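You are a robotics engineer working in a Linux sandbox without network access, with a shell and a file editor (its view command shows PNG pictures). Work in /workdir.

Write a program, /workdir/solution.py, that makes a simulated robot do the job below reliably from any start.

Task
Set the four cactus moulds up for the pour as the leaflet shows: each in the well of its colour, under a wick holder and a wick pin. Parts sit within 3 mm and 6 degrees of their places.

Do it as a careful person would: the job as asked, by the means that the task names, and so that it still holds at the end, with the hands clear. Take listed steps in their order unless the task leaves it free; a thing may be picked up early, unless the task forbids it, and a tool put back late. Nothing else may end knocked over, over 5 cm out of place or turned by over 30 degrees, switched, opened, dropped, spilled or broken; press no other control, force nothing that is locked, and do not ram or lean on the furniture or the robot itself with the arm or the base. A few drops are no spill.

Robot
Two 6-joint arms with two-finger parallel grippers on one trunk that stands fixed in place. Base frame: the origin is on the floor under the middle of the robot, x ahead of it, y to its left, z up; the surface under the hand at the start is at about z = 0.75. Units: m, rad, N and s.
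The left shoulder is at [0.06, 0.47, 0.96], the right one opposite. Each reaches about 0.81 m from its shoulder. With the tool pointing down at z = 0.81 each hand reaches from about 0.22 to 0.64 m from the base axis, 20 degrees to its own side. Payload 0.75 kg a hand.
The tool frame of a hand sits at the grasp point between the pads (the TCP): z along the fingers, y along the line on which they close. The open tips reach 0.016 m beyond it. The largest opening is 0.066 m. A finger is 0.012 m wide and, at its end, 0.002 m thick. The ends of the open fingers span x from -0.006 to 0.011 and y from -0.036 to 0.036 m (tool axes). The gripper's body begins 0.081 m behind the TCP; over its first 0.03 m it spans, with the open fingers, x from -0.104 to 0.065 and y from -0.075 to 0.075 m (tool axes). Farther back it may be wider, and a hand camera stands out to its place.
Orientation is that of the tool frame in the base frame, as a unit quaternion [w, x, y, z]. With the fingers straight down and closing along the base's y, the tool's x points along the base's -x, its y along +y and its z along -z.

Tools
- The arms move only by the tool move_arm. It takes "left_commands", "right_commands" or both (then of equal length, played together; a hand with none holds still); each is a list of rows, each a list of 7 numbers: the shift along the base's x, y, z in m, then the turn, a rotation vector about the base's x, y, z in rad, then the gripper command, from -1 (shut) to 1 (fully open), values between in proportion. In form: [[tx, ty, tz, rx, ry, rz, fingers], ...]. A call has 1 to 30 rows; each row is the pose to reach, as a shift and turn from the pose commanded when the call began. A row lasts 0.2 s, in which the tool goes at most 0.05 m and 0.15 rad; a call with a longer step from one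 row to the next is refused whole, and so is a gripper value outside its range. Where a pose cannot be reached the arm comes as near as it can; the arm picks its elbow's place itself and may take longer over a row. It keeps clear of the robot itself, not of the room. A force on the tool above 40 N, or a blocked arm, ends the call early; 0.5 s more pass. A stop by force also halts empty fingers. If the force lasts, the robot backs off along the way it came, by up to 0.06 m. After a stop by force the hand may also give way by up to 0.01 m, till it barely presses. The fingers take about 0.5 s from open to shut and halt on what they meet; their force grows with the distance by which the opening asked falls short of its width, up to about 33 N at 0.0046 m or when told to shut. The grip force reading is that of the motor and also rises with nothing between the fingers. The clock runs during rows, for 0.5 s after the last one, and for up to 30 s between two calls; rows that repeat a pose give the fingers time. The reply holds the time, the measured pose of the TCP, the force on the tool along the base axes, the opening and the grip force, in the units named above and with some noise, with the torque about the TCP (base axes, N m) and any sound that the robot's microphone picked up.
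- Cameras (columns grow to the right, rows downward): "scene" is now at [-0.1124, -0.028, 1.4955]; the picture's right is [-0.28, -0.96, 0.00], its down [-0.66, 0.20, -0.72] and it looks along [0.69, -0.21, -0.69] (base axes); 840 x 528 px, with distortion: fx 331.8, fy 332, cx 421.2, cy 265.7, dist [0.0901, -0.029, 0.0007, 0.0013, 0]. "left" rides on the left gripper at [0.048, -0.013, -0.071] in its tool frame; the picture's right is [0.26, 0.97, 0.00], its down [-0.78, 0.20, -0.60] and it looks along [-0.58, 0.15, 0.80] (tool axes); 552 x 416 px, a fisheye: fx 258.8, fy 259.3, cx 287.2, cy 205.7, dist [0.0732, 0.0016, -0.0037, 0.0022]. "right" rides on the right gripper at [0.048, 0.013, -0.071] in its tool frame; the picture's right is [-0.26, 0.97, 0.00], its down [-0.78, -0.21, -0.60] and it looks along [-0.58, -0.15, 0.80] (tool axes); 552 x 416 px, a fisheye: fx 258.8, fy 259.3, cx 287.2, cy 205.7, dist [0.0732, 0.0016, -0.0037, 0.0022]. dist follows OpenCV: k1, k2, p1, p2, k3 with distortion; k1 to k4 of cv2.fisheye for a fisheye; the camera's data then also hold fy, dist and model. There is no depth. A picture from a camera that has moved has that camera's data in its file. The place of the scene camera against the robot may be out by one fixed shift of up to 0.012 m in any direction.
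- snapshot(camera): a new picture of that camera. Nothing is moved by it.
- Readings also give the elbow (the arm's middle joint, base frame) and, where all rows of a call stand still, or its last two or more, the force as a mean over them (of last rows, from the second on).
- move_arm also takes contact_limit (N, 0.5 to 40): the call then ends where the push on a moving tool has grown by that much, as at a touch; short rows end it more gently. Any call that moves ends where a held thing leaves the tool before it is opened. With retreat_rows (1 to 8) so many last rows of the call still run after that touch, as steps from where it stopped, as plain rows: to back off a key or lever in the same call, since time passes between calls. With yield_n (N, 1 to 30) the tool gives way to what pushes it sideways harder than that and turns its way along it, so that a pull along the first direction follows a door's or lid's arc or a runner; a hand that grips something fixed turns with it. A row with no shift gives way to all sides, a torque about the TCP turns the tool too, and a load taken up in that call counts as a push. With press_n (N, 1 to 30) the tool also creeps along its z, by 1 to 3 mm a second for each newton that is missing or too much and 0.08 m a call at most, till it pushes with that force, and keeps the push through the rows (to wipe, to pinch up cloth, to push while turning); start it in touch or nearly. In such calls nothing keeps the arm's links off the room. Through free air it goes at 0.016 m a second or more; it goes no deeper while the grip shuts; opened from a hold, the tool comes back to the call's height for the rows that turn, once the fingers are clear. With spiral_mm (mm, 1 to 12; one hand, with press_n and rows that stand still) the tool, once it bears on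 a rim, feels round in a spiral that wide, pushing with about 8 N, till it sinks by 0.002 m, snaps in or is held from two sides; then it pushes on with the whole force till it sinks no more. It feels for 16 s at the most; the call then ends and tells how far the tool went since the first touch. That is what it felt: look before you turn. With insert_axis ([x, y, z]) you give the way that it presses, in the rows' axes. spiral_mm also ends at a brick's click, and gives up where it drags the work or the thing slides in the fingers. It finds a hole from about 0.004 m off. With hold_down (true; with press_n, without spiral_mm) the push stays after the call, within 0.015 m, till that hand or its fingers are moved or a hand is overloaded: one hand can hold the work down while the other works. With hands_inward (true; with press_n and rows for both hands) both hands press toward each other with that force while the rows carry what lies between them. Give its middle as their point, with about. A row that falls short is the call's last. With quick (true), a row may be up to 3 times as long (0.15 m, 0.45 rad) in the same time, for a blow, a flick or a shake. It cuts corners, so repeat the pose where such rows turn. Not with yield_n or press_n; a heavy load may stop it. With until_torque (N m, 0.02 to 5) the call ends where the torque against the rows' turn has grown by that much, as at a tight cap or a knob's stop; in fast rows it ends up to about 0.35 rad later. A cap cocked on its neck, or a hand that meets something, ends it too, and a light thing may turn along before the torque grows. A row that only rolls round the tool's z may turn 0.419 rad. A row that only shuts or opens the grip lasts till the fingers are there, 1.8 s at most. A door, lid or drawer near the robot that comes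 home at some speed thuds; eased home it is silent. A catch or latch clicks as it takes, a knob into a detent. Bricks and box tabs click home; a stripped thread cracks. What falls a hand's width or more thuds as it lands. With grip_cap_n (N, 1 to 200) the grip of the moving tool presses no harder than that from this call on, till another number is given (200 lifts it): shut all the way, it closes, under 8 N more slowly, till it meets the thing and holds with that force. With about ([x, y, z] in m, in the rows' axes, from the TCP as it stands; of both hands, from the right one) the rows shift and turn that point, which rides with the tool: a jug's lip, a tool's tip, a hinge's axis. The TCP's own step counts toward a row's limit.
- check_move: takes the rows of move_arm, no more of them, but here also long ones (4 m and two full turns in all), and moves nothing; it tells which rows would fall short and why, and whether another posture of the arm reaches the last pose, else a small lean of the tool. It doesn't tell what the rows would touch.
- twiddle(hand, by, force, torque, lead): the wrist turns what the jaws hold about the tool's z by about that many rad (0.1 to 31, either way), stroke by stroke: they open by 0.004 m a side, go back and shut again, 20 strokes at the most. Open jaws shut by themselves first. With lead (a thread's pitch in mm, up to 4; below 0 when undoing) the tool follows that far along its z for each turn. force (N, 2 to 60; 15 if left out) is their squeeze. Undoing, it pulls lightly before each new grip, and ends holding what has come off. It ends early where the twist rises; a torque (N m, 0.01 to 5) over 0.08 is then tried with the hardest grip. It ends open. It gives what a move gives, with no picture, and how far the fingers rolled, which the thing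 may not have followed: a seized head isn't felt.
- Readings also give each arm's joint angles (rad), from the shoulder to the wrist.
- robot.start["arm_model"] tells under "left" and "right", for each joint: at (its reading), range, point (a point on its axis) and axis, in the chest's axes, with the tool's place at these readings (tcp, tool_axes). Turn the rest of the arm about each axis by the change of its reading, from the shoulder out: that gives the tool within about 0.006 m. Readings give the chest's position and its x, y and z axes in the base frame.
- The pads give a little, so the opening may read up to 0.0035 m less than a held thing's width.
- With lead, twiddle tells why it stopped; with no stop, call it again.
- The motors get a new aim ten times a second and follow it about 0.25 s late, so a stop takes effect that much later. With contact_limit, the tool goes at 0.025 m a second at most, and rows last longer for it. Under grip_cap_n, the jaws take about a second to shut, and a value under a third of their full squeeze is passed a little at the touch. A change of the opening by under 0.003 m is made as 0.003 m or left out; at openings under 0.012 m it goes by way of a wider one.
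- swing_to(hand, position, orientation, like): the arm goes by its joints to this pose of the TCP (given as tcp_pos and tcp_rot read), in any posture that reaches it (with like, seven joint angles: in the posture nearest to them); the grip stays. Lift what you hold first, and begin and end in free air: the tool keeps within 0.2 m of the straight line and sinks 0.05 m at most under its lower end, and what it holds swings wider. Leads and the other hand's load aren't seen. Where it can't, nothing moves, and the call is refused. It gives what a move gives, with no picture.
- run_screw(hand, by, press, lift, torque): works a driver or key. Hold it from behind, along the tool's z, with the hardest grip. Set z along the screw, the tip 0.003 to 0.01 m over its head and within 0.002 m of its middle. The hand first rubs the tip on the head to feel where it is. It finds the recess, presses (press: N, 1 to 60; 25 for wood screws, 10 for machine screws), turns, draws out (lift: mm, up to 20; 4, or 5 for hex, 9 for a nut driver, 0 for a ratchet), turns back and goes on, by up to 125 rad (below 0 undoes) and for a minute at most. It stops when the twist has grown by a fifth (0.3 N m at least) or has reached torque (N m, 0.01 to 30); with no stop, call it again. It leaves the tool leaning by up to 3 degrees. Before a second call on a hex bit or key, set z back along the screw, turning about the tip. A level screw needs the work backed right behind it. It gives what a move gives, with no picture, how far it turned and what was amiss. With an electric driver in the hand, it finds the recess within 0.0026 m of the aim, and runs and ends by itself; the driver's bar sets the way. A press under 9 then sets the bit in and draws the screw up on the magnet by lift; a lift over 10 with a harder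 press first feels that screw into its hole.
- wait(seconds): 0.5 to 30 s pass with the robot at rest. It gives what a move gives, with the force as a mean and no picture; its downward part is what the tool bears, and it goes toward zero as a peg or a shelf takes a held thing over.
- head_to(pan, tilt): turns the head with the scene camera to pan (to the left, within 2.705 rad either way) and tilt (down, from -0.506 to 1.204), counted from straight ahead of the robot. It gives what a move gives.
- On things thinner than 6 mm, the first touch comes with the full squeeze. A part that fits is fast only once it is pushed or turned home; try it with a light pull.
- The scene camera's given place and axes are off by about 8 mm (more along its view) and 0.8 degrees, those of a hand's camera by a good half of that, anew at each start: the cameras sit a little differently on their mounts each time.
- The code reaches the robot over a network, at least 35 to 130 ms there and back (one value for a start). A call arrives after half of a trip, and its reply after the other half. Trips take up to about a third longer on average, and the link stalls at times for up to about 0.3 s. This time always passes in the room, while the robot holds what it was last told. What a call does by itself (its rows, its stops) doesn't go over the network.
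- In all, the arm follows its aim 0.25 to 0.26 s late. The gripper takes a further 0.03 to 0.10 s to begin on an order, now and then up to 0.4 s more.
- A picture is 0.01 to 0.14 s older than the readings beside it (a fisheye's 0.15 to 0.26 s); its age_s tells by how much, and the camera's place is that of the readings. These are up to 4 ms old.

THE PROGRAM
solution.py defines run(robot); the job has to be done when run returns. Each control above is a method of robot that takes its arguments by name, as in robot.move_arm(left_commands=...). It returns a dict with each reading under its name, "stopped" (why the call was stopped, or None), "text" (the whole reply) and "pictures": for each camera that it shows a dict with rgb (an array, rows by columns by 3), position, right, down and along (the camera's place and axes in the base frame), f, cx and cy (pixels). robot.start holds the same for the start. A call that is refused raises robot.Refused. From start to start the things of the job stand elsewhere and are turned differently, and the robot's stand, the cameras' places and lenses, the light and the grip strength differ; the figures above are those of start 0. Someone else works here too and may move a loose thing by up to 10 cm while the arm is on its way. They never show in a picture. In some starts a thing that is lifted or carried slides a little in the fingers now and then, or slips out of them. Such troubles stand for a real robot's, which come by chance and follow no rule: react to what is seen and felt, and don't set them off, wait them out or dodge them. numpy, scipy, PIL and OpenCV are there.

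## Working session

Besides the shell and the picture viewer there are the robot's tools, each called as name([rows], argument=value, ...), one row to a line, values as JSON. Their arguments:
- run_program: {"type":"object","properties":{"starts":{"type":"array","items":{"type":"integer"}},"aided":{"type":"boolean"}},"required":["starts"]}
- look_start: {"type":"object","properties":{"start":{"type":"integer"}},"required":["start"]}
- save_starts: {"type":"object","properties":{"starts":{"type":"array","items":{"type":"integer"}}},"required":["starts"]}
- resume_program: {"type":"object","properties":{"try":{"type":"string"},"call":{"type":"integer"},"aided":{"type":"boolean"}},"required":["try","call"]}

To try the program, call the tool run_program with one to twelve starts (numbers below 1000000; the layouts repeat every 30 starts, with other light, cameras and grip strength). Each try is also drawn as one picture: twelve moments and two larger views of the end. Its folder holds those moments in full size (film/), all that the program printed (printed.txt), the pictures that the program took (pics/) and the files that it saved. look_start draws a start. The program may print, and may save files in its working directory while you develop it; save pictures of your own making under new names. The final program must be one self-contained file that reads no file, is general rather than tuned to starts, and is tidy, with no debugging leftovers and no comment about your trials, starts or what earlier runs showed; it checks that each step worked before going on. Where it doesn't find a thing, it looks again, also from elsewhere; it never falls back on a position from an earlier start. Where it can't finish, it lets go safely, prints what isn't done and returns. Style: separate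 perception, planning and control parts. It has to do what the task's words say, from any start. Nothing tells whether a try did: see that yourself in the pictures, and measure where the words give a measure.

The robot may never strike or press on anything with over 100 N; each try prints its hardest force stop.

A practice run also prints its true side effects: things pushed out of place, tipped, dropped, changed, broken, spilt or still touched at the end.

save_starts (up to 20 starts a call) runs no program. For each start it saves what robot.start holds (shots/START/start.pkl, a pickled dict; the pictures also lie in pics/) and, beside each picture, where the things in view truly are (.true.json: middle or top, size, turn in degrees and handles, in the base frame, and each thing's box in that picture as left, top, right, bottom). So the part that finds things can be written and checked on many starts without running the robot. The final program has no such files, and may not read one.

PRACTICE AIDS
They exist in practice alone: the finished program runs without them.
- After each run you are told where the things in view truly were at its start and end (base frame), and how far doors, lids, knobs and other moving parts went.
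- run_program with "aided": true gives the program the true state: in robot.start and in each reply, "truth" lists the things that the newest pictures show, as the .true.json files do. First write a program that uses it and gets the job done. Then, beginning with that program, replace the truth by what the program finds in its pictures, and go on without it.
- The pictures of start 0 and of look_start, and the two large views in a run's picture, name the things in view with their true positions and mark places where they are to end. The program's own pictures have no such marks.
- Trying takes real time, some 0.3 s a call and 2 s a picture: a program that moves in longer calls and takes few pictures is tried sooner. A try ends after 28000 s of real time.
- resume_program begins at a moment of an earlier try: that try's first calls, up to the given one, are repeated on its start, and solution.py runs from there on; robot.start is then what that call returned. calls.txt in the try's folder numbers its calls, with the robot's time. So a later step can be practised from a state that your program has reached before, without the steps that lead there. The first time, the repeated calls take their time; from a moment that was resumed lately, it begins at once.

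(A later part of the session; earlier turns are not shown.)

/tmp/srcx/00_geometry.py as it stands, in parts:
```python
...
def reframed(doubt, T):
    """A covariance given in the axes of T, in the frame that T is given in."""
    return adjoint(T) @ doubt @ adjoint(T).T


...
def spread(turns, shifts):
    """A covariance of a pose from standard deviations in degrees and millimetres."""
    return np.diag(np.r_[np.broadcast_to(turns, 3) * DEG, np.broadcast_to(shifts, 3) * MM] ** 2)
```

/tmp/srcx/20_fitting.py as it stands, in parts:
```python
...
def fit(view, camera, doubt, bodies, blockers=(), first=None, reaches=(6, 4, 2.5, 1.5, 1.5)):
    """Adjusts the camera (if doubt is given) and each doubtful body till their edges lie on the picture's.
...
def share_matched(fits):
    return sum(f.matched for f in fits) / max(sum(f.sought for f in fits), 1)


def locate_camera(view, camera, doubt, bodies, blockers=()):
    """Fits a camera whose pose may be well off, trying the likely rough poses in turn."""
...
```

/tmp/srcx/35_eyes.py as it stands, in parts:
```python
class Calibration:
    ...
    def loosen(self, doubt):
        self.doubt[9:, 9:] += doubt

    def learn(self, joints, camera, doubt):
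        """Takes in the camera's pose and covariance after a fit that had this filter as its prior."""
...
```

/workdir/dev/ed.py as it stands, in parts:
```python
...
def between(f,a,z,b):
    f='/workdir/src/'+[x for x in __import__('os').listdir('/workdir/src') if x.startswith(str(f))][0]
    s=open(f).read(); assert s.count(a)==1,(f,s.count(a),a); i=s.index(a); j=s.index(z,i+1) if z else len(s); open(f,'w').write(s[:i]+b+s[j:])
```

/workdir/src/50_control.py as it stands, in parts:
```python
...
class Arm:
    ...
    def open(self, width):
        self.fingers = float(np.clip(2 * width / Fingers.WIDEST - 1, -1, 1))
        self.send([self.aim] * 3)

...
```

```bash
cd /workdir; export OMP_NUM_THREADS=1; cat > /tmp/e.py <<'EOF'
exec(open('/workdir/dev/ed.py').read())
between(35,'''        if share_matched(result.bodies) < 0.68 and sum(''','''        calibration.learn(arm.joints, result.camera''','''        telling = sum(one.sought for one in result.bodies) > 60       # a few edges may match, or fail to, by chance
        if telling and share_matched(result.bodies) < 0.68:
            extra = spread(0.7, 3)
            wide = locate_camera(view, camera, doubt + extra, bodies, riders)
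            gained = sum(new.matched - old.matched for new, old in zip(wide.bodies, result.bodies))
            if (gained > 18 and share_matched(wide.bodies) > share_matched(result.bodies) + 0.05
                    and share_matched(wide.bodies[:2]) > share_matched(result.bodies[:2]) - 0.15):
                calibration.loosen(reframed(extra, calibration.mount))
                result = fit(view, camera, doubt + extra, bodies, riders, {"camera": wide.camera}, (2.5, 1.5, 1.5))
        if telling and share_matched(result.bodies) < 0.45 and share_matched(result.bodies[:2]) < 0.7:
            return None
''')
EOF
python3 /tmp/e.py; sed -n '/    def look(self, arm, view=None)/,/def follow_load/p' src/35_eyes.py; python3 dev/an.py show 036_start742 383 420 | cut -c1-190 | grep -v "^[0-9]*  mv" ; dev/build.sh dev/hook.py
```

```text
    def look(self, arm, view=None):
        """A look with a hand's camera; None if the picture doesn't show where that camera is."""
        view = view or self.picture(arm.side)
        calibration, bodies = arm.calibration, self.scene.placed()
        fingers = Body(Fingers(arm.width), inverse(calibration.mount))
        riders = [fingers] + carried([arm.load] if arm.load else [], fingers.at)
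        camera, doubt = calibration.camera(arm.joints)
        result = fit(view, camera, doubt, bodies, riders)
        telling = sum(one.sought for one in result.bodies) > 60       # a few edges may match, or fail to, by chance
        if telling and share_matched(result.bodies) < 0.68:
            extra = spread(0.7, 3)
            wide = locate_camera(view, camera, doubt + extra, bodies, riders)
            gained = sum(new.matched - old.matched for new, old in zip(wide.bodies, result.bodies))
            if (gained > 18 and share_matched(wide.bodies) > share_matched(result.bodies) + 0.05
                    and share_matched(wide.bodies[:2]) > share_matched(result.bodies[:2]) - 0.15):
                calibration.loosen(reframed(extra, calibration.mount))
                result = fit(view, camera, doubt + extra, bodies, riders, {"camera": wide.camera}, (2.5, 1.5, 1.5))
        if telling and share_matched(result.bodies) < 0.45 and share_matched(result.bodies[:2]) < 0.7:
            return None
        calibration.learn(arm.joints, result.camera, result.doubt)
        shares, absent = {}, []
        for body, one in zip(bodies, result.bodies):
            if one.sought >= 12:
                shares[body] = one.matched / one.sought
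                if body.doubt is not None and shares[body] > 0.5:
                    body.at, body.doubt = one.at, one.doubt + level_doubt(one.at, [0.01, 0.01, 0.2], [0.3, 0.3, 0.01])
                elif one.sought >= (30 if isinstance(body.shape, Pin) else 60) and shares[body] < 0.2:
                    absent.append(body)
        self.scene.follow_stand()
        if arm.load:
            shares[arm.load] = self.follow_load(arm, view, result.camera, fingers)
        return Sight(view, result.camera, riders, shares, absent)

    def follow_load(self, arm, view, camera, fingers):
384 look [0.2 -0.2 0.2] 0.1° board:92 stand:88 H1:30 
386 look [0.0 -0.1 0.1] 0.1° board:85 stand:85 H1:33 
387 shut w 12.9 f 14.5
389 look [-0.5 0.6 -0.2] 0.2° board:96 stand:84 load:98 dload [0.3 -0.3 -0.1 0.7 0.3 0.2] togoal [-129.0 -340.0 48.2] tilt 0.6 E[1.0 0.4 0.9] t0
--- place [0.1 39.6 10.3]
392 look [-0.5 -0.3 0.1] 0.3° board:96 stand:81 load:79 dload [0.0 -0.1 -0.0 0.1 0.0 -0.2] togoal [0.2 -0.9 67.3] tilt 0.3 E[0.2 0.8 0.5] t1
394 look [0.5 -0.1 -0.0] 0.0° board:95 stand:84 load:79 dload [-0.1 -0.0 0.0 0.0 -0.0 -0.0] togoal [1.1 0.7 53.4] tilt 0.4 E[1.0 0.3 0.6] t1
396 look [-0.2 -0.1 -0.1] 0.1° stand:85 load:77 dload [-0.0 4.7 0.0 -0.8 -0.0 -0.0] togoal [0.3 4.4 46.3] tilt 4.5 E[1.3 1.9 0.5] t0
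397 MISHAP the part has come to sit too badly in the fingers
397 # recover 
399 swing_to None
400 look [-0.1 -0.1 -0.5] 0.1° board:100 stand:83 load:74 dload [-0.0 -0.1 0.0 -0.0 -0.0 0.0] togoal [1.1 7.4 64.9] tilt 5.2 E[1.0 1.6 0.1] t1
===== ('Pin', 'blue')
400 # set_down 
--- place [-130.3 -218.7 3.1]
403 look [-0.3 0.4 0.3] 0.2° board:96 stand:90 load:100 dload [-0.0 -4.8 0.0 0.9 0.0 0.0] togoal [-2.9 -4.2 64.8] tilt 5.1 E[0.3 1.2 0.7] t4
405 look [-0.1 -0.1 -0.2] 0.1° board:96 stand:84 load:98 dload [-0.0 -0.0 0.0 -0.0 0.0 0.1] togoal [0.1 -0.5 52.5] tilt 0.2 E[-0.1 0.8 0.6] t1
407 look [0.1 -0.2 0.3] 0.1° board:96 stand:80 load:95 dload [-0.0 -0.0 0.0 0.0 -0.0 -0.0] togoal [0.3 -0.9 47.3] tilt 0.1 E[-0.0 0.3 0.3] t1
409 look [-0.0 -0.1 -0.2] 0.1° board:95 stand:95 load:91 dload [-0.0 -0.0 0.0 0.0 -0.0 -0.0] togoal [0.9 0.1 38.7] tilt 0.1 E[0.5 1.3 0.7] t1
411 look [0.1 -0.8 0.4] 0.1° board:81 stand:100 load:100 dload [-0.0 0.0 0.0 0.0 0.0 0.0] togoal [0.6 0.2 2.8] tilt 0.2 E[0.2 1.3 0.8] t0
414 look [-0.1 0.6 -0.4] 0.1° board:95 stand:97 H1:53 
===== ('Pin', 'blue')
--- pick P2 right [324.3 -259.8 762.0] lean 16
417 look [-0.2 0.3 -0.0] 0.2° board:96 stand:91 H1:47 
419 look [0.4 -0.4 0.2] 0.2° board:92 stand:92 
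421 look [0.1 0.2 -0.0] 0.1° board:86 stand:94 H1:38 
2354 solution.py
```

run_program(starts=[728,772,751,774,802,776], aided=true)

```text
start 728: the program ran to its end; ended at 802 s after 485 calls; force stops 0; side effects: none; picture: runs/037_start728/film.png
truly, at the start (base frame, m): pink cactus mould middle [0.465, 0.235, 0.779], turned -90.0 degrees; three-hole wick holder middle [0.465, -0.28, 0.773], turned -90.0 degrees; wick pin middle [0.335, -0.24, 0.792], turned -90.0 degrees; blue cactus mould middle [0.365, 0.235, 0.779], turned -90.0 degrees; three-hole wick holder middle [0.465, -0.32, 0.773], turned -90.0 degrees; wick pin middle [0.335, -0.29, 0.792], turned -90.0 degrees; yellow cactus mould middle [0.465, 0.147, 0.779], turned -90.0 degrees; three-hole wick holder middle [0.465, -0.36, 0.773], turned -90.0 degrees; wick pin middle [0.335, -0.34, 0.792], turned -90.0 degrees; purple cactus mould middle [0.365, 0.147, 0.779], turned -90.0 degrees; three-hole wick holder middle [0.465, -0.4, 0.773], turned -90.0 degrees; wick pin middle [0.335, -0.39, 0.792], turned -90.0 degrees; cactus mould middle [0.587, -0.638, 0.769], turned -90.0 degrees; brown mailer box middle [0.602, 0.35, 0.763], turned -88.0 degrees; small flower mould middle [0.584, -0.583, 0.756], turned -65.0 degrees; heat dial middle [0.628, -0.684, 0.778], turned to 0.0 degrees (shut 0.0, open 252.0)
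truly, at the end (base frame, m): pink cactus mould middle [0.465, 0.05, 0.787], turned -91.0 degrees; three-hole wick holder middle [0.465, 0.049, 0.81], turned -90.0 degrees; wick pin middle [0.465, 0.049, 0.799], turned -89.0 degrees; blue cactus mould middle [0.465, -0.031, 0.787], turned -90.0 degrees; three-hole wick holder middle [0.465, -0.03, 0.81], turned -90.0 degrees; wick pin middle [0.465, -0.03, 0.799], turned -88.0 degrees; yellow cactus mould middle [0.465, -0.111, 0.787], turned -90.0 degrees; three-hole wick holder middle [0.465, -0.111, 0.81], turned -90.0 degrees; wick pin middle [0.465, -0.11, 0.799], turned -88.0 degrees; purple cactus mould middle [0.464, -0.19, 0.787], turned -90.0 degrees; three-hole wick holder middle [0.465, -0.191, 0.81], turned -90.0 degrees; wick pin middle [0.465, -0.191, 0.799], turned -90.0 degrees; small flower mould middle [0.584, -0.583, 0.756], turned -65.0 degrees; cactus mould middle [0.587, -0.638, 0.769], turned -90.0 degrees; flat daisy mould middle [0.623, -0.511, 0.755], turned -77.0 degrees; ink pad middle [0.65, 0.495, 0.758], turned -90.0 degrees
truly, parts that move: heat dial turns from 0 (shut) to 252 (open) degrees: 0 at the start, 0 to 0 on the way, 0 at the end; kitchen scale tare button slides from 0 (shut) to 2 (open) mm: -0 at the start, -0 to -0 on the way, -0 at the end; tool case lid turns from 0 (shut) to 100 (open) degrees: -0 at the start, -0 to -0 on the way, -0 at the end
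calls 485 cpu 61 mishaps 0

start 772: the program ran to its end; ended at 1421 s after 934 calls; force stops 0; side effects: none; picture: runs/037_start772/film.png
truly, at the start (base frame, m): pink cactus mould middle [0.465, 0.285, 0.779], turned -90.0 degrees; three-hole wick holder middle [0.465, -0.23, 0.773], turned -90.0 degrees; wick pin middle [0.335, -0.19, 0.792], turned -90.0 degrees; blue cactus mould middle [0.365, 0.285, 0.779], turned -90.0 degrees; three-hole wick holder middle [0.465, -0.27, 0.773], turned -90.0 degrees; wick pin middle [0.335, -0.24, 0.792], turned -90.0 degrees; yellow cactus mould middle [0.465, 0.197, 0.779], turned -90.0 degrees; three-hole wick holder middle [0.465, -0.31, 0.773], turned -90.0 degrees; wick pin middle [0.335, -0.29, 0.792], turned -90.0 degrees; purple cactus mould middle [0.365, 0.197, 0.779], turned -90.0 degrees; three-hole wick holder middle [0.465, -0.35, 0.773], turned -90.0 degrees; wick pin middle [0.335, -0.34, 0.792], turned -90.0 degrees; cactus mould middle [0.587, -0.588, 0.769], turned -90.0 degrees; small flower mould middle [0.584, -0.533, 0.756], turned -65.0 degrees; heat dial middle [0.628, -0.634, 0.778], turned to 0.0 degrees (shut 0.0, open 252.0); steel cup hook middle [0.6, -0.667, 0.752], turned -90.0 degrees
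truly, at the end (base frame, m): pink cactus mould middle [0.465, 0.1, 0.787], turned -90.0 degrees; three-hole wick holder middle [0.465, 0.1, 0.81], turned -90.0 degrees; wick pin middle [0.465, 0.1, 0.799], turned 61.0 degrees; blue cactus mould middle [0.466, 0.021, 0.787], turned -90.0 degrees; three-hole wick holder middle [0.465, 0.02, 0.81], turned -90.0 degrees; wick pin middle [0.465, 0.02, 0.799], turned -87.0 degrees; yellow cactus mould middle [0.465, -0.06, 0.787], turned -90.0 degrees; three-hole wick holder middle [0.465, -0.06, 0.81], turned -90.0 degrees; wick pin middle [0.465, -0.06, 0.799], turned -90.0 degrees; purple cactus mould middle [0.465, -0.14, 0.787], turned -91.0 degrees; three-hole wick holder middle [0.466, -0.139, 0.81], turned -90.0 degrees; wick pin middle [0.466, -0.14, 0.799], turned -85.0 degrees; cactus mould middle [0.587, -0.588, 0.769], turned -90.0 degrees; small flower mould middle [0.584, -0.533, 0.756], turned -65.0 degrees; brown mailer box middle [0.602, 0.4, 0.763], turned -88.0 degrees; flat daisy mould middle [0.623, -0.461, 0.755], turned -77.0 degrees
truly, parts that move: heat dial turns from 0 (shut) to 252 (open) degrees: 0 at the start, 0 to 0 on the way, 0 at the end; kitchen scale tare button slides from 0 (shut) to 2 (open) mm: -0 at the start, -0 to -0 on the way, -0 at the end; tool case lid turns from 0 (shut) to 100 (open) degrees: -0 at the start, -0 to -0 on the way, -0 at the end
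265 advance: part doesn't go in
357 advance: part doesn't go in
449 advance: part doesn't go in
541 advance: part doesn't go in
736 advance: grasp missed
759 advance: grasp missed
calls 934 cpu 103 mishaps 6

start 751: the program ran to its end; ended at 813 s after 492 calls; force stops 0; side effects: none; picture: runs/037_start751/film.png
truly, at the start (base frame, m): pink cactus mould middle [0.465, 0.235, 0.779], turned -90.0 degrees; three-hole wick holder middle [0.465, -0.28, 0.773], turned -90.0 degrees; wick pin middle [0.335, -0.24, 0.792], turned -90.0 degrees; blue cactus mould middle [0.365, 0.235, 0.779], turned -90.0 degrees; three-hole wick holder middle [0.465, -0.32, 0.773], turned -90.0 degrees; wick pin middle [0.335, -0.29, 0.792], turned -90.0 degrees; yellow cactus mould middle [0.465, 0.147, 0.779], turned -90.0 degrees; three-hole wick holder middle [0.465, -0.36, 0.773], turned -90.0 degrees; wick pin middle [0.335, -0.34, 0.792], turned -90.0 degrees; purple cactus mould middle [0.365, 0.147, 0.779], turned -90.0 degrees; three-hole wick holder middle [0.465, -0.4, 0.773], turned -90.0 degrees; wick pin middle [0.335, -0.39, 0.792], turned -90.0 degrees; cactus mould board middle [0.405, -0.07, 0.778], turned -90.0 degrees; mould stand middle [0.465, -0.07, 0.789], turned -90.0 degrees; seven-cup succulent mould middle [0.611, -0.113, 0.836], turned -80.0 degrees; kitchen scale tare button middle [0.589, 0.02, 0.769], slid to -0.0 (shut 0.0, open 0.002)
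truly, at the end (base frame, m): pink cactus mould middle [0.465, 0.051, 0.787], turned -90.0 degrees; three-hole wick holder middle [0.465, 0.051, 0.81], turned -90.0 degrees; wick pin middle [0.465, 0.051, 0.799], turned -89.0 degrees; blue cactus mould middle [0.465, -0.031, 0.787], turned -90.0 degrees; three-hole wick holder middle [0.465, -0.03, 0.81], turned -90.0 degrees; wick pin middle [0.466, -0.03, 0.799], turned -87.0 degrees; yellow cactus mould middle [0.466, -0.11, 0.787], turned -90.0 degrees; three-hole wick holder middle [0.465, -0.11, 0.81], turned -90.0 degrees; wick pin middle [0.465, -0.11, 0.799], turned -91.0 degrees; purple cactus mould middle [0.465, -0.19, 0.787], turned -90.0 degrees; three-hole wick holder middle [0.465, -0.19, 0.81], turned -90.0 degrees; wick pin middle [0.464, -0.19, 0.799], turned -91.0 degrees; small flower mould middle [0.584, -0.583, 0.756], turned -65.0 degrees; cactus mould middle [0.587, -0.638, 0.769], turned -90.0 degrees; flat daisy mould middle [0.623, -0.511, 0.755], turned -77.0 degrees; ink pad middle [0.65, 0.495, 0.758], turned -90.0 degrees
truly, parts that move: kitchen scale tare button slides from 0 (shut) to 2 (open) mm: -0 at the start, -0 to -0 on the way, -0 at the end; tool case lid turns from 0 (shut) to 100 (open) degrees: -0 at the start, -0 to -0 on the way, -0 at the end
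calls 492 cpu 66 mishaps 0

start 774: the program ran to its end; ended at 1021 s after 661 calls; force stops 0; side effects: none; picture: runs/037_start774/film.png
truly, at the start (base frame, m): pink cactus mould middle [0.465, 0.235, 0.779], turned -90.0 degrees; three-hole wick holder middle [0.465, -0.28, 0.773], turned -90.0 degrees; wick pin middle [0.335, -0.24, 0.792], turned -90.0 degrees; blue cactus mould middle [0.365, 0.235, 0.779], turned -90.0 degrees; three-hole wick holder middle [0.465, -0.32, 0.773], turned -90.0 degrees; wick pin middle [0.335, -0.29, 0.792], turned -90.0 degrees; yellow cactus mould middle [0.465, 0.147, 0.779], turned -90.0 degrees; three-hole wick holder middle [0.465, -0.36, 0.773], turned -90.0 degrees; wick pin middle [0.335, -0.34, 0.792], turned -90.0 degrees; purple cactus mould middle [0.365, 0.147, 0.779], turned -90.0 degrees; three-hole wick holder middle [0.465, -0.4, 0.773], turned -90.0 degrees; wick pin middle [0.335, -0.39, 0.792], turned -90.0 degrees; cactus mould board middle [0.405, -0.07, 0.778], turned -90.0 degrees; mould stand middle [0.465, -0.07, 0.789], turned -90.0 degrees; brown mailer box middle [0.602, 0.35, 0.763], turned -88.0 degrees; seven-cup succulent mould middle [0.611, -0.113, 0.836], turned -80.0 degrees
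truly, at the end (base frame, m): pink cactus mould middle [0.464, 0.05, 0.787], turned -91.0 degrees; three-hole wick holder middle [0.465, 0.049, 0.81], turned -90.0 degrees; wick pin middle [0.464, 0.049, 0.799], turned -90.0 degrees; blue cactus mould middle [0.464, -0.031, 0.787], turned -90.0 degrees; three-hole wick holder middle [0.464, -0.03, 0.81], turned -90.0 degrees; wick pin middle [0.465, -0.03, 0.799], turned -90.0 degrees; yellow cactus mould middle [0.464, -0.11, 0.787], turned -90.0 degrees; three-hole wick holder middle [0.463, -0.111, 0.81], turned -90.0 degrees; wick pin middle [0.463, -0.111, 0.799], turned -91.0 degrees; purple cactus mould middle [0.463, -0.19, 0.787], turned -90.0 degrees; three-hole wick holder middle [0.463, -0.19, 0.81], turned -90.0 degrees; wick pin middle [0.463, -0.19, 0.799], turned -92.0 degrees; small flower mould middle [0.585, -0.583, 0.756], turned -65.0 degrees; cactus mould middle [0.588, -0.638, 0.769], turned -90.0 degrees; flat daisy mould middle [0.623, -0.511, 0.755], turned -77.0 degrees; ink pad middle [0.65, 0.495, 0.758], turned -90.0 degrees
truly, parts that move: kitchen scale tare button slides from 0 (shut) to 2 (open) mm: -0 at the start, -0 to -0 on the way, -0 at the end; tool case lid turns from 0 (shut) to 100 (open) degrees: -0 at the start, -0 to -0 on the way, -0 at the end
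168 advance: a part isn't where it was
490 advance: right arm stopped: stopped in row 6 (right hand): hel
calls 661 cpu 82 mishaps 2

start 802: the program ran to its end; ended at 831 s after 504 calls; force stops 0; side effects: none; picture: runs/037_start802/film.png
truly, at the start (base frame, m): pink cactus mould middle [0.465, 0.285, 0.779], turned -90.0 degrees; three-hole wick holder middle [0.465, -0.23, 0.773], turned -90.0 degrees; wick pin middle [0.335, -0.19, 0.792], turned -90.0 degrees; blue cactus mould middle [0.365, 0.285, 0.779], turned -90.0 degrees; three-hole wick holder middle [0.465, -0.27, 0.773], turned -90.0 degrees; wick pin middle [0.335, -0.24, 0.792], turned -90.0 degrees; yellow cactus mould middle [0.465, 0.197, 0.779], turned -90.0 degrees; three-hole wick holder middle [0.465, -0.31, 0.773], turned -90.0 degrees; wick pin middle [0.335, -0.29, 0.792], turned -90.0 degrees; purple cactus mould middle [0.365, 0.197, 0.779], turned -90.0 degrees; three-hole wick holder middle [0.465, -0.35, 0.773], turned -90.0 degrees; wick pin middle [0.335, -0.34, 0.792], turned -90.0 degrees; cactus mould board middle [0.405, -0.02, 0.778], turned -90.0 degrees; mould stand middle [0.465, -0.02, 0.789], turned -90.0 degrees; seven-cup succulent mould middle [0.611, -0.063, 0.836], turned -80.0 degrees; kitchen scale tare button middle [0.589, 0.07, 0.769], slid to -0.0 (shut 0.0, open 0.002)
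truly, at the end (base frame, m): pink cactus mould middle [0.465, 0.1, 0.787], turned -90.0 degrees; three-hole wick holder middle [0.465, 0.1, 0.81], turned -90.0 degrees; wick pin middle [0.464, 0.1, 0.799], turned 63.0 degrees; blue cactus mould middle [0.464, 0.02, 0.787], turned -90.0 degrees; three-hole wick holder middle [0.465, 0.021, 0.81], turned -90.0 degrees; wick pin middle [0.465, 0.021, 0.799], turned -86.0 degrees; yellow cactus mould middle [0.465, -0.06, 0.787], turned -90.0 degrees; three-hole wick holder middle [0.465, -0.06, 0.81], turned -90.0 degrees; wick pin middle [0.466, -0.06, 0.799], turned -86.0 degrees; purple cactus mould middle [0.466, -0.14, 0.787], turned -90.0 degrees; three-hole wick holder middle [0.465, -0.141, 0.81], turned -90.0 degrees; wick pin middle [0.465, -0.14, 0.799], turned -89.0 degrees; cactus mould middle [0.587, -0.588, 0.769], turned -90.0 degrees; small flower mould middle [0.584, -0.533, 0.756], turned -65.0 degrees; brown mailer box middle [0.602, 0.4, 0.763], turned -88.0 degrees; flat daisy mould middle [0.623, -0.461, 0.755], turned -77.0 degrees
truly, parts that move: kitchen scale tare button slides from 0 (shut) to 2 (open) mm: -0 at the start, -0 to -0 on the way, -0 at the end; tool case lid turns from 0 (shut) to 100 (open) degrees: -0 at the start, -0 to -0 on the way, -0 at the end
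140 advance: a part isn't where it was
calls 504 cpu 69 mishaps 1

start 776: the program ran to its end; ended at 755 s after 443 calls; force stops 0; side effects: none; picture: runs/037_start776/film.png
truly, at the start (base frame, m): pink cactus mould middle [0.415, 0.285, 0.779], turned -90.0 degrees; three-hole wick holder middle [0.415, -0.23, 0.773], turned -90.0 degrees; wick pin middle [0.285, -0.19, 0.792], turned -90.0 degrees; blue cactus mould middle [0.315, 0.285, 0.779], turned -90.0 degrees; three-hole wick holder middle [0.415, -0.27, 0.773], turned -90.0 degrees; wick pin middle [0.285, -0.24, 0.792], turned -90.0 degrees; yellow cactus mould middle [0.415, 0.197, 0.779], turned -90.0 degrees; three-hole wick holder middle [0.415, -0.31, 0.773], turned -90.0 degrees; wick pin middle [0.285, -0.29, 0.792], turned -90.0 degrees; purple cactus mould middle [0.315, 0.197, 0.779], turned -90.0 degrees; three-hole wick holder middle [0.415, -0.35, 0.773], turned -90.0 degrees; wick pin middle [0.285, -0.34, 0.792], turned -90.0 degrees; mould stand middle [0.415, -0.02, 0.789], turned -90.0 degrees; cactus mould board middle [0.355, -0.02, 0.778], turned -90.0 degrees; seven-cup succulent mould middle [0.561, -0.063, 0.836], turned -80.0 degrees; kitchen scale tare button middle [0.539, 0.07, 0.769], slid to -0.0 (shut 0.0, open 0.002)
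truly, at the end (base frame, m): pink cactus mould middle [0.415, 0.1, 0.787], turned -90.0 degrees; three-hole wick holder middle [0.415, 0.101, 0.81], turned -90.0 degrees; wick pin middle [0.415, 0.101, 0.799], turned -89.0 degrees; blue cactus mould middle [0.416, 0.02, 0.787], turned -90.0 degrees; three-hole wick holder middle [0.415, 0.019, 0.81], turned -90.0 degrees; wick pin middle [0.415, 0.019, 0.799], turned -90.0 degrees; yellow cactus mould middle [0.415, -0.06, 0.787], turned -90.0 degrees; three-hole wick holder middle [0.415, -0.06, 0.81], turned -90.0 degrees; wick pin middle [0.414, -0.06, 0.799], turned -88.0 degrees; purple cactus mould middle [0.415, -0.14, 0.787], turned -90.0 degrees; three-hole wick holder middle [0.415, -0.141, 0.81], turned -90.0 degrees; wick pin middle [0.415, -0.141, 0.799], turned -91.0 degrees; cactus mould middle [0.537, -0.588, 0.769], turned -90.0 degrees; small flower mould middle [0.534, -0.533, 0.756], turned -65.0 degrees; brown mailer box middle [0.552, 0.4, 0.763], turned -88.0 degrees; flat daisy mould middle [0.573, -0.461, 0.755], turned -77.0 degrees
truly, parts that move: kitchen scale tare button slides from 0 (shut) to 2 (open) mm: -0 at the start, -0 to -0 on the way, -0 at the end; heat dial turns from 0 (shut) to 252 (open) degrees: 0 at the start, 0 to 0 on the way, 0 at the end; tool case lid turns from 0 (shut) to 100 (open) degrees: -0 at the start, -0 to -0 on the way, -0 at the end
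calls 443 cpu 61 mishaps 0
```

```bash
cd /workdir; export OMP_NUM_THREADS=1; python3 dev/an.py show 037_start772 170 200 | cut -c1-170 | sed 's/dload \[[^]]*\]//' ; echo ...; python3 dev/an.py show 037_start772 541 570 | cut -c1-170 | sed 's/dload \[[^]]*\]//' | grep -v " mv "; echo ...;  python3 dev/an.py show 037_start772 722 775 | cut -c1-150 | sed 's/dload \[[^]]*\]//' | grep -v "mv r   F"
```

```text
170 shut w 46.4 f 9.6
171 look [-0.1 -0.0 -0.1] 0.0° board:100 load:85  togoal [-1.7 266.3 -7.4] tilt 0.3 E[-1.6 1.3 0.6] t0
172  mv l g   [0.0 0.0 26.4] err [-0.2 1.1 -0.4] 0.3° w 46.2 F [-0.3 -0.8 -3.4]
173 look [0.1 0.2 0.1] 0.1° board:100 load:80  togoal [-1.8 267.7 18.6] tilt 0.2 E[-1.7 0.6 0.6] t0
--- place [0.0 120.0 8.0]
174  mv l   F [0.0 0.0 48.9] err [-0.5 -0.2 -1.5] 0.0° w 46.2 F [-0.4 -0.5 -2.2]
175  mv l   F [-0.2 -187.4 1.5] err [0.2 -0.6 2.8] 0.4° w 46.2 F [-3.3 3.4 -0.3]
176  mv l   F [-0.2 0.6 -33.5] err [0.5 0.8 0.2] 0.4° w 46.2 F [0.8 -0.2 0.2]
177 look [0.4 -0.2 -0.2] 0.2° board:100 stand:84 load:83  togoal [1.2 0.6 36.4] tilt 0.2 E[-0.8 0.5 0.4] t0
178  mv l g F [-1.2 -0.5 -13.0] err [0.1 1.0 0.8] 0.2° w 46.2 F [1.4 0.3 0.6]
179 look [-0.0 0.1 0.1] 0.1° board:100 stand:87 load:86  togoal [0.2 1.3 24.3] tilt 0.2 E[-0.8 0.2 0.3] t0
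180  mv l g F [-0.1 -1.2 -6.9] err [-0.3 0.3 -0.2] 0.2° w 46.2 F [0.3 -0.1 0.9]
181 look [-0.1 -0.1 -0.1] 0.1° board:100 stand:83 load:85  togoal [-0.3 0.2 17.1] tilt 0.2 E[-0.3 0.1 1.1] t0
182  mv l g   [0.4 -0.1 -8.7] err [-0.4 0.0 0.3] 0.3° w 46.2 F [1.0 -0.2 1.4]
183 look [-0.0 -0.0 -0.1] 0.1° board:100 stand:84 load:85  togoal [-0.2 0.1 8.6] tilt 0.3 E[-0.3 -0.1 0.6] t0
184  mv l g   [0.3 0.1 -7.9] err [-0.9 -0.8 0.0] 0.4° w 46.2 F [0.0 -0.5 1.0]
185 look [-0.0 -0.0 0.0] 0.1° board:100 stand:78 load:85  togoal [-0.9 -1.0 0.7] tilt 0.2 E[-0.9 -0.0 0.7] t0
187  mv l g F [0.0 0.0 30.0] err [1.1 -1.9 2.2] 0.2° w 58.2 F [2.3 -1.6 -1.0]
188 look [-0.2 0.3 0.1] 0.0° board:100 stand:89 
188 accept Mpi True [-0.8 119.7 8.6] tilt 0.3
===== ('Holder', 'pink')
--- pick H0 right [447.2 -224.0 770.9] lean 7
189  mv l   F [0.0 0.0 16.0] err [0.3 -0.6 -2.0] 0.4° w 58.2 F [1.6 -0.6 -2.2]
190  mv l   F [-149.4 416.7 180.5] err [-0.0 -1.0 -1.6] 0.5° w 58.2 F [0.6 -0.1 -1.4]
191 swing_to None
192  mv r   F [166.3 290.9 -196.3] err [0.1 0.5 0.8] 0.3° w 58.2 F [-2.9 -1.5 0.7]
194 look [0.6 0.4 0.6] 0.5° board:95 stand:95 
195  mv r   F [-2.2 -2.2 -30.0] err [-0.0 2.5 0.3] 0.4° w 30.1 F [-0.4 0.6 1.1]
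196 look [0.1 -0.2 -0.1] 0.1° board:84 stand:100 
197  mv r g F [-0.1 -2.2 -17.2] err [0.3 0.4 0.7] 0.3° w 30.1 F [-0.7 1.0 1.2]
198 look [0.1 0.2 -0.0] 0.0° board:88 stand:80 
199 shut w 13.5 f 21.8
200 look [0.1 0.1 -0.0] 0.0° board:87 stand:80 load:83  E[0.3 -0.3 -0.5] t0
201  mv r g   [0.0 0.0 23.0] err [0.2 -0.6 1.0] 0.2° w 13.5 F [0.2 -1.3 -1.5]
...
541 MISHAP the part doesn't go in
541 # recover 
543 swing_to None
544 look [0.1 0.0 -0.2] 0.1° board:21 load:81  togoal [0.0 -3.3 15.8] tilt 0.8 E[1.1 -3.2 2.4] t1
===== ('Holder', 'pink')
544 # set_down 
--- place [-2.7 -213.0 11.6]
548 look [-0.0 -0.5 -0.1] 0.3° board:72 stand:100 load:72  togoal [-1.8 -1.4 16.3] tilt 0.6 E[-0.4 -0.4 -0.6] t1
550 look [-0.1 -0.0 -0.1] 0.1° board:80 stand:94 load:80  togoal [-0.3 -1.1 7.8] tilt 0.4 E[-0.0 -0.1 -0.0] t0
552 look [-0.1 0.1 -0.0] 0.1° board:83 stand:100 load:82  togoal [-0.8 -0.8 0.2] tilt 0.4 E[-0.5 0.1 -0.7] t0
555 look [-0.0 0.3 -0.1] 0.1° board:95 stand:96 
===== ('Holder', 'pink')
--- pick H0 right [444.7 -227.8 771.0] lean 8
558 look [-0.0 0.1 0.2] 0.1° board:87 stand:100 
560 look [-0.2 -0.4 0.0] 0.1° board:90 stand:100 
562 look [0.1 0.1 -0.5] 0.1° board:88 
564 look [0.1 -0.1 -0.2] 0.1° board:88 stand:95 
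566 look [-0.0 -0.0 0.1] 0.1° board:92 stand:100 
567 shut w 13.5 f 21.1
568 look [0.0 0.1 -0.0] 0.1° board:86 stand:100 load:87  E[0.0 -0.1 -0.5] t0
570 look [-0.1 0.2 0.3] 0.1° board:89 stand:100 load:80  E[0.6 -0.2 -0.1] t0
570 # set_down 
--- place [-140.0 11.0 0.1]
...
723  mv r g   [0.1 0.5 -2.2] err [-0.3 -0.7 -0.1] 0.3° w 13.5 F [-1.9 -2.5 -0.4]
724 look [0.4 0.1 0.0] 0.0° board:100 stand:90 load:89  togoal [0.2 -0.5 3.4] tilt 0.2 E[1.1 0.4 -0.1] t1
726  mv r g F [0.0 0.0 30.0] err [0.8 0.6 -0.7] 0.3° w 20.5 F [0.5 0.6 -1.8]
727 look [-0.5 0.3 -0.2] 0.1° board:95 stand:91 
727 accept H1 True [0.1 -120.6 48.6] tilt 0.9
===== ('Pin', 'pink')
--- pick P2 right [316.7 -182.7 762.0] lean 34
730 look [-1.3 2.2 -0.4] 0.3° board:98 
732 look [-0.1 0.2 -0.2] 0.1° board:91 P0:56 
733  mv r g F [1.0 0.3 -16.9] err [0.5 -1.0 -0.3] 0.3° w 28.5 F [0.1 0.0 2.0]
734 look [-0.2 0.3 -0.2] 0.0° board:81 
735 shut w 23.9 f 13.3
736 MISHAP the grasp missed
736 # recover 
737  mv r g   [0.0 0.0 60.3] err [0.5 -0.9 0.4] 0.3° w 28.9 F [0.5 0.1 -1.4]
738 swing_to None
740 look [-0.5 0.4 0.2] 0.1° board:99 
===== ('Pin', 'pink')
740 # search 
744 look [-0.7 1.9 0.4] 0.4° board:94 stand:76 
744 # examine 
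747 look [-0.2 0.3 -0.2] 0.2° board:97 stand:81 
750 look [0.0 0.5 0.2] 0.4° board:95 stand:82 
750 find P2 True [316.6 -183.1 762.0][0.0 0.0 10.0]
--- pick P2 right [316.6 -183.1 762.0] lean 35
753 look [-0.8 1.5 -0.3] 0.3° board:99 
755 look [0.4 0.6 0.4] 0.1° board:92 P0:56 
756  mv r g F [0.4 -1.8 -16.9] err [1.1 0.4 0.9] 0.2° w 30.2 F [0.6 0.2 1.0]
757 look [-0.4 0.0 -0.5] 0.1° board:82 P0:57 
758 shut w 23.9 f 13.4
759 MISHAP the grasp missed
759 # recover 
760  mv r g   [0.0 0.0 60.4] err [0.9 -0.1 0.4] 0.2° w 28.9 F [0.1 0.5 -1.2]
761 swing_to None
763 look [-0.6 0.4 -0.2] 0.2° board:98 
===== ('Pin', 'pink')
763 # search 
767 look [-0.4 1.3 0.1] 0.3° board:94 stand:76 
767 # examine 
770 look [-0.2 0.3 -0.2] 0.3° board:97 stand:83 
774 look [0.4 0.1 0.0] 0.3° board:93 stand:83 
774 find P2 True [316.8 -183.1 762.0][0.0 0.0 10.0]
--- pick P2 right [316.8 -183.1 762.0] lean 35
```

```bash
cd /workdir; ls; ls runs | tail -20; diff -r /tmp/src_035 src
```

```text
dev
pics
runs
shots
solution.py
src
start0
v
035_start617
035_start647
035_start664
035_start685
035_start687
035_start698
036_start721
036_start722
036_start726
036_start728
036_start734
036_start742
036_start746
036_start772
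037_start728
037_start751
037_start772
037_start774
037_start776
037_start802
diff -r /tmp/src_035/30_locating.py src/30_locating.py
47c47
<         return [spin(whole * k / count) @ T for k in range(count)]
---
>         return [spin(whole * (share - round(share))) @ T for share in np.arange(count) / count]
diff -r /tmp/src_035/35_eyes.py src/35_eyes.py
106c106,107
<         if share_matched(result.bodies) < 0.68 and sum(one.sought for one in result.bodies) > 30:
---
>         telling = sum(one.sought for one in result.bodies) > 60       # a few edges may match, or fail to, by chance
>         if telling and share_matched(result.bodies) < 0.68:
109c110,111
<             if (share_matched(wide.bodies) > share_matched(result.bodies) + 0.05
---
>             gained = sum(new.matched - old.matched for new, old in zip(wide.bodies, result.bodies))
>             if (gained > 18 and share_matched(wide.bodies) > share_matched(result.bodies) + 0.05
113,114c115
<         if (share_matched(result.bodies) < 0.45 and share_matched(result.bodies[:2]) < 0.7
<                 and sum(one.sought for one in result.bodies) > 30):
---
>         if telling and share_matched(result.bodies) < 0.45 and share_matched(result.bodies[:2]) < 0.7:
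diff -r /tmp/src_035/45_planning.py src/45_planning.py
19c19
<                      sinks=(5.3 * MM, 2.2 * MM), grip=20, entry=11 * MM, gap=2 * MM, play=(0.9 * MM, 3 * MM), detour=3, turning=1.5),
---
>                      sinks=(5.3 * MM, 2.2 * MM), grip=20, entry=11 * MM, gap=2 * MM, play=(0.9 * MM, 3 * MM), detour=3, turning=6),
119,120c119,120
< # stop: where to put the part down for another grasp, or None
< Leg = namedtuple("Leg", "arm grasp width opening stop")
---
> # stop: where to put the part down for another grasp, or None; keeps_turn: whether it is to arrive unturned about its axis
> Leg = namedtuple("Leg", "arm grasp width opening stop keeps_turn")
123c123
< def plan_leg(scene, arms, part, goal, tight=False):
---
> def plan_leg(scene, arms, part, goal, keeps_turn, tight=False):
127c127
<     spare, keeps_turn = TIGHT_ROOM if tight else APPROACH_ROOM, isinstance(shape, Mould) and not (fallen or tight)
---
>     spare, keeps_turn = TIGHT_ROOM if tight else APPROACH_ROOM, keeps_turn and not (fallen or isinstance(shape, Pin))
157c157
<         return None if tight else plan_leg(scene, arms, part, goal, True)
---
>         return None if tight else plan_leg(scene, arms, part, goal, keeps_turn=False, tight=not keeps_turn)
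162c162,163
<     return Leg(arms[arm], turns(shape, part.at)[option] @ grasps[hold], widths[hold], widths[hold] + spare, stops[total.argmin()])
---
>     grasp = turns(shape, part.at)[option] @ grasps[hold]
>     return Leg(arms[arm], grasp, widths[hold], widths[hold] + spare, stops[total.argmin()], keeps_turn)
diff -r /tmp/src_035/50_control.py src/50_control.py
16c16
<     bias takes that pose to the one at which it fits a picture best.  keeps_turn: it is to go into a well unturned.
---
>     bias takes that pose to the one at which it fits a picture best.  keeps_turn: it is to be seated unturned.
19c19
<     def __init__(self, part, at, width):
---
>     def __init__(self, part, at, width, keeps_turn):
26,27c26,27
<         self.part, self.origin, self.width, self.bias, self.tries = part, part.at, width, np.eye(4), 0
<         self.keeps_turn = isinstance(shape, Mould) and upright(part.at)
---
>         self.part, self.origin, self.width, self.keeps_turn = part, part.at, width, keeps_turn
>         self.bias, self.tries = np.eye(4), 0
diff -r /tmp/src_035/60_job.py src/60_job.py
191c191
<         arm.load, part.at = Load(part, at, arm.width), None
---
>         arm.load, part.at = Load(part, at, arm.width, leg.keeps_turn), None
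211c211
<             leg = plan_leg(scene, self.arms, part, goal)
---
>             leg = plan_leg(scene, self.arms, part, goal, self.legs[seat] <= self.LEGS_UNTURNED)
308d307
<             arm.load.keeps_turn &= self.legs[seat] <= self.LEGS_UNTURNED
```

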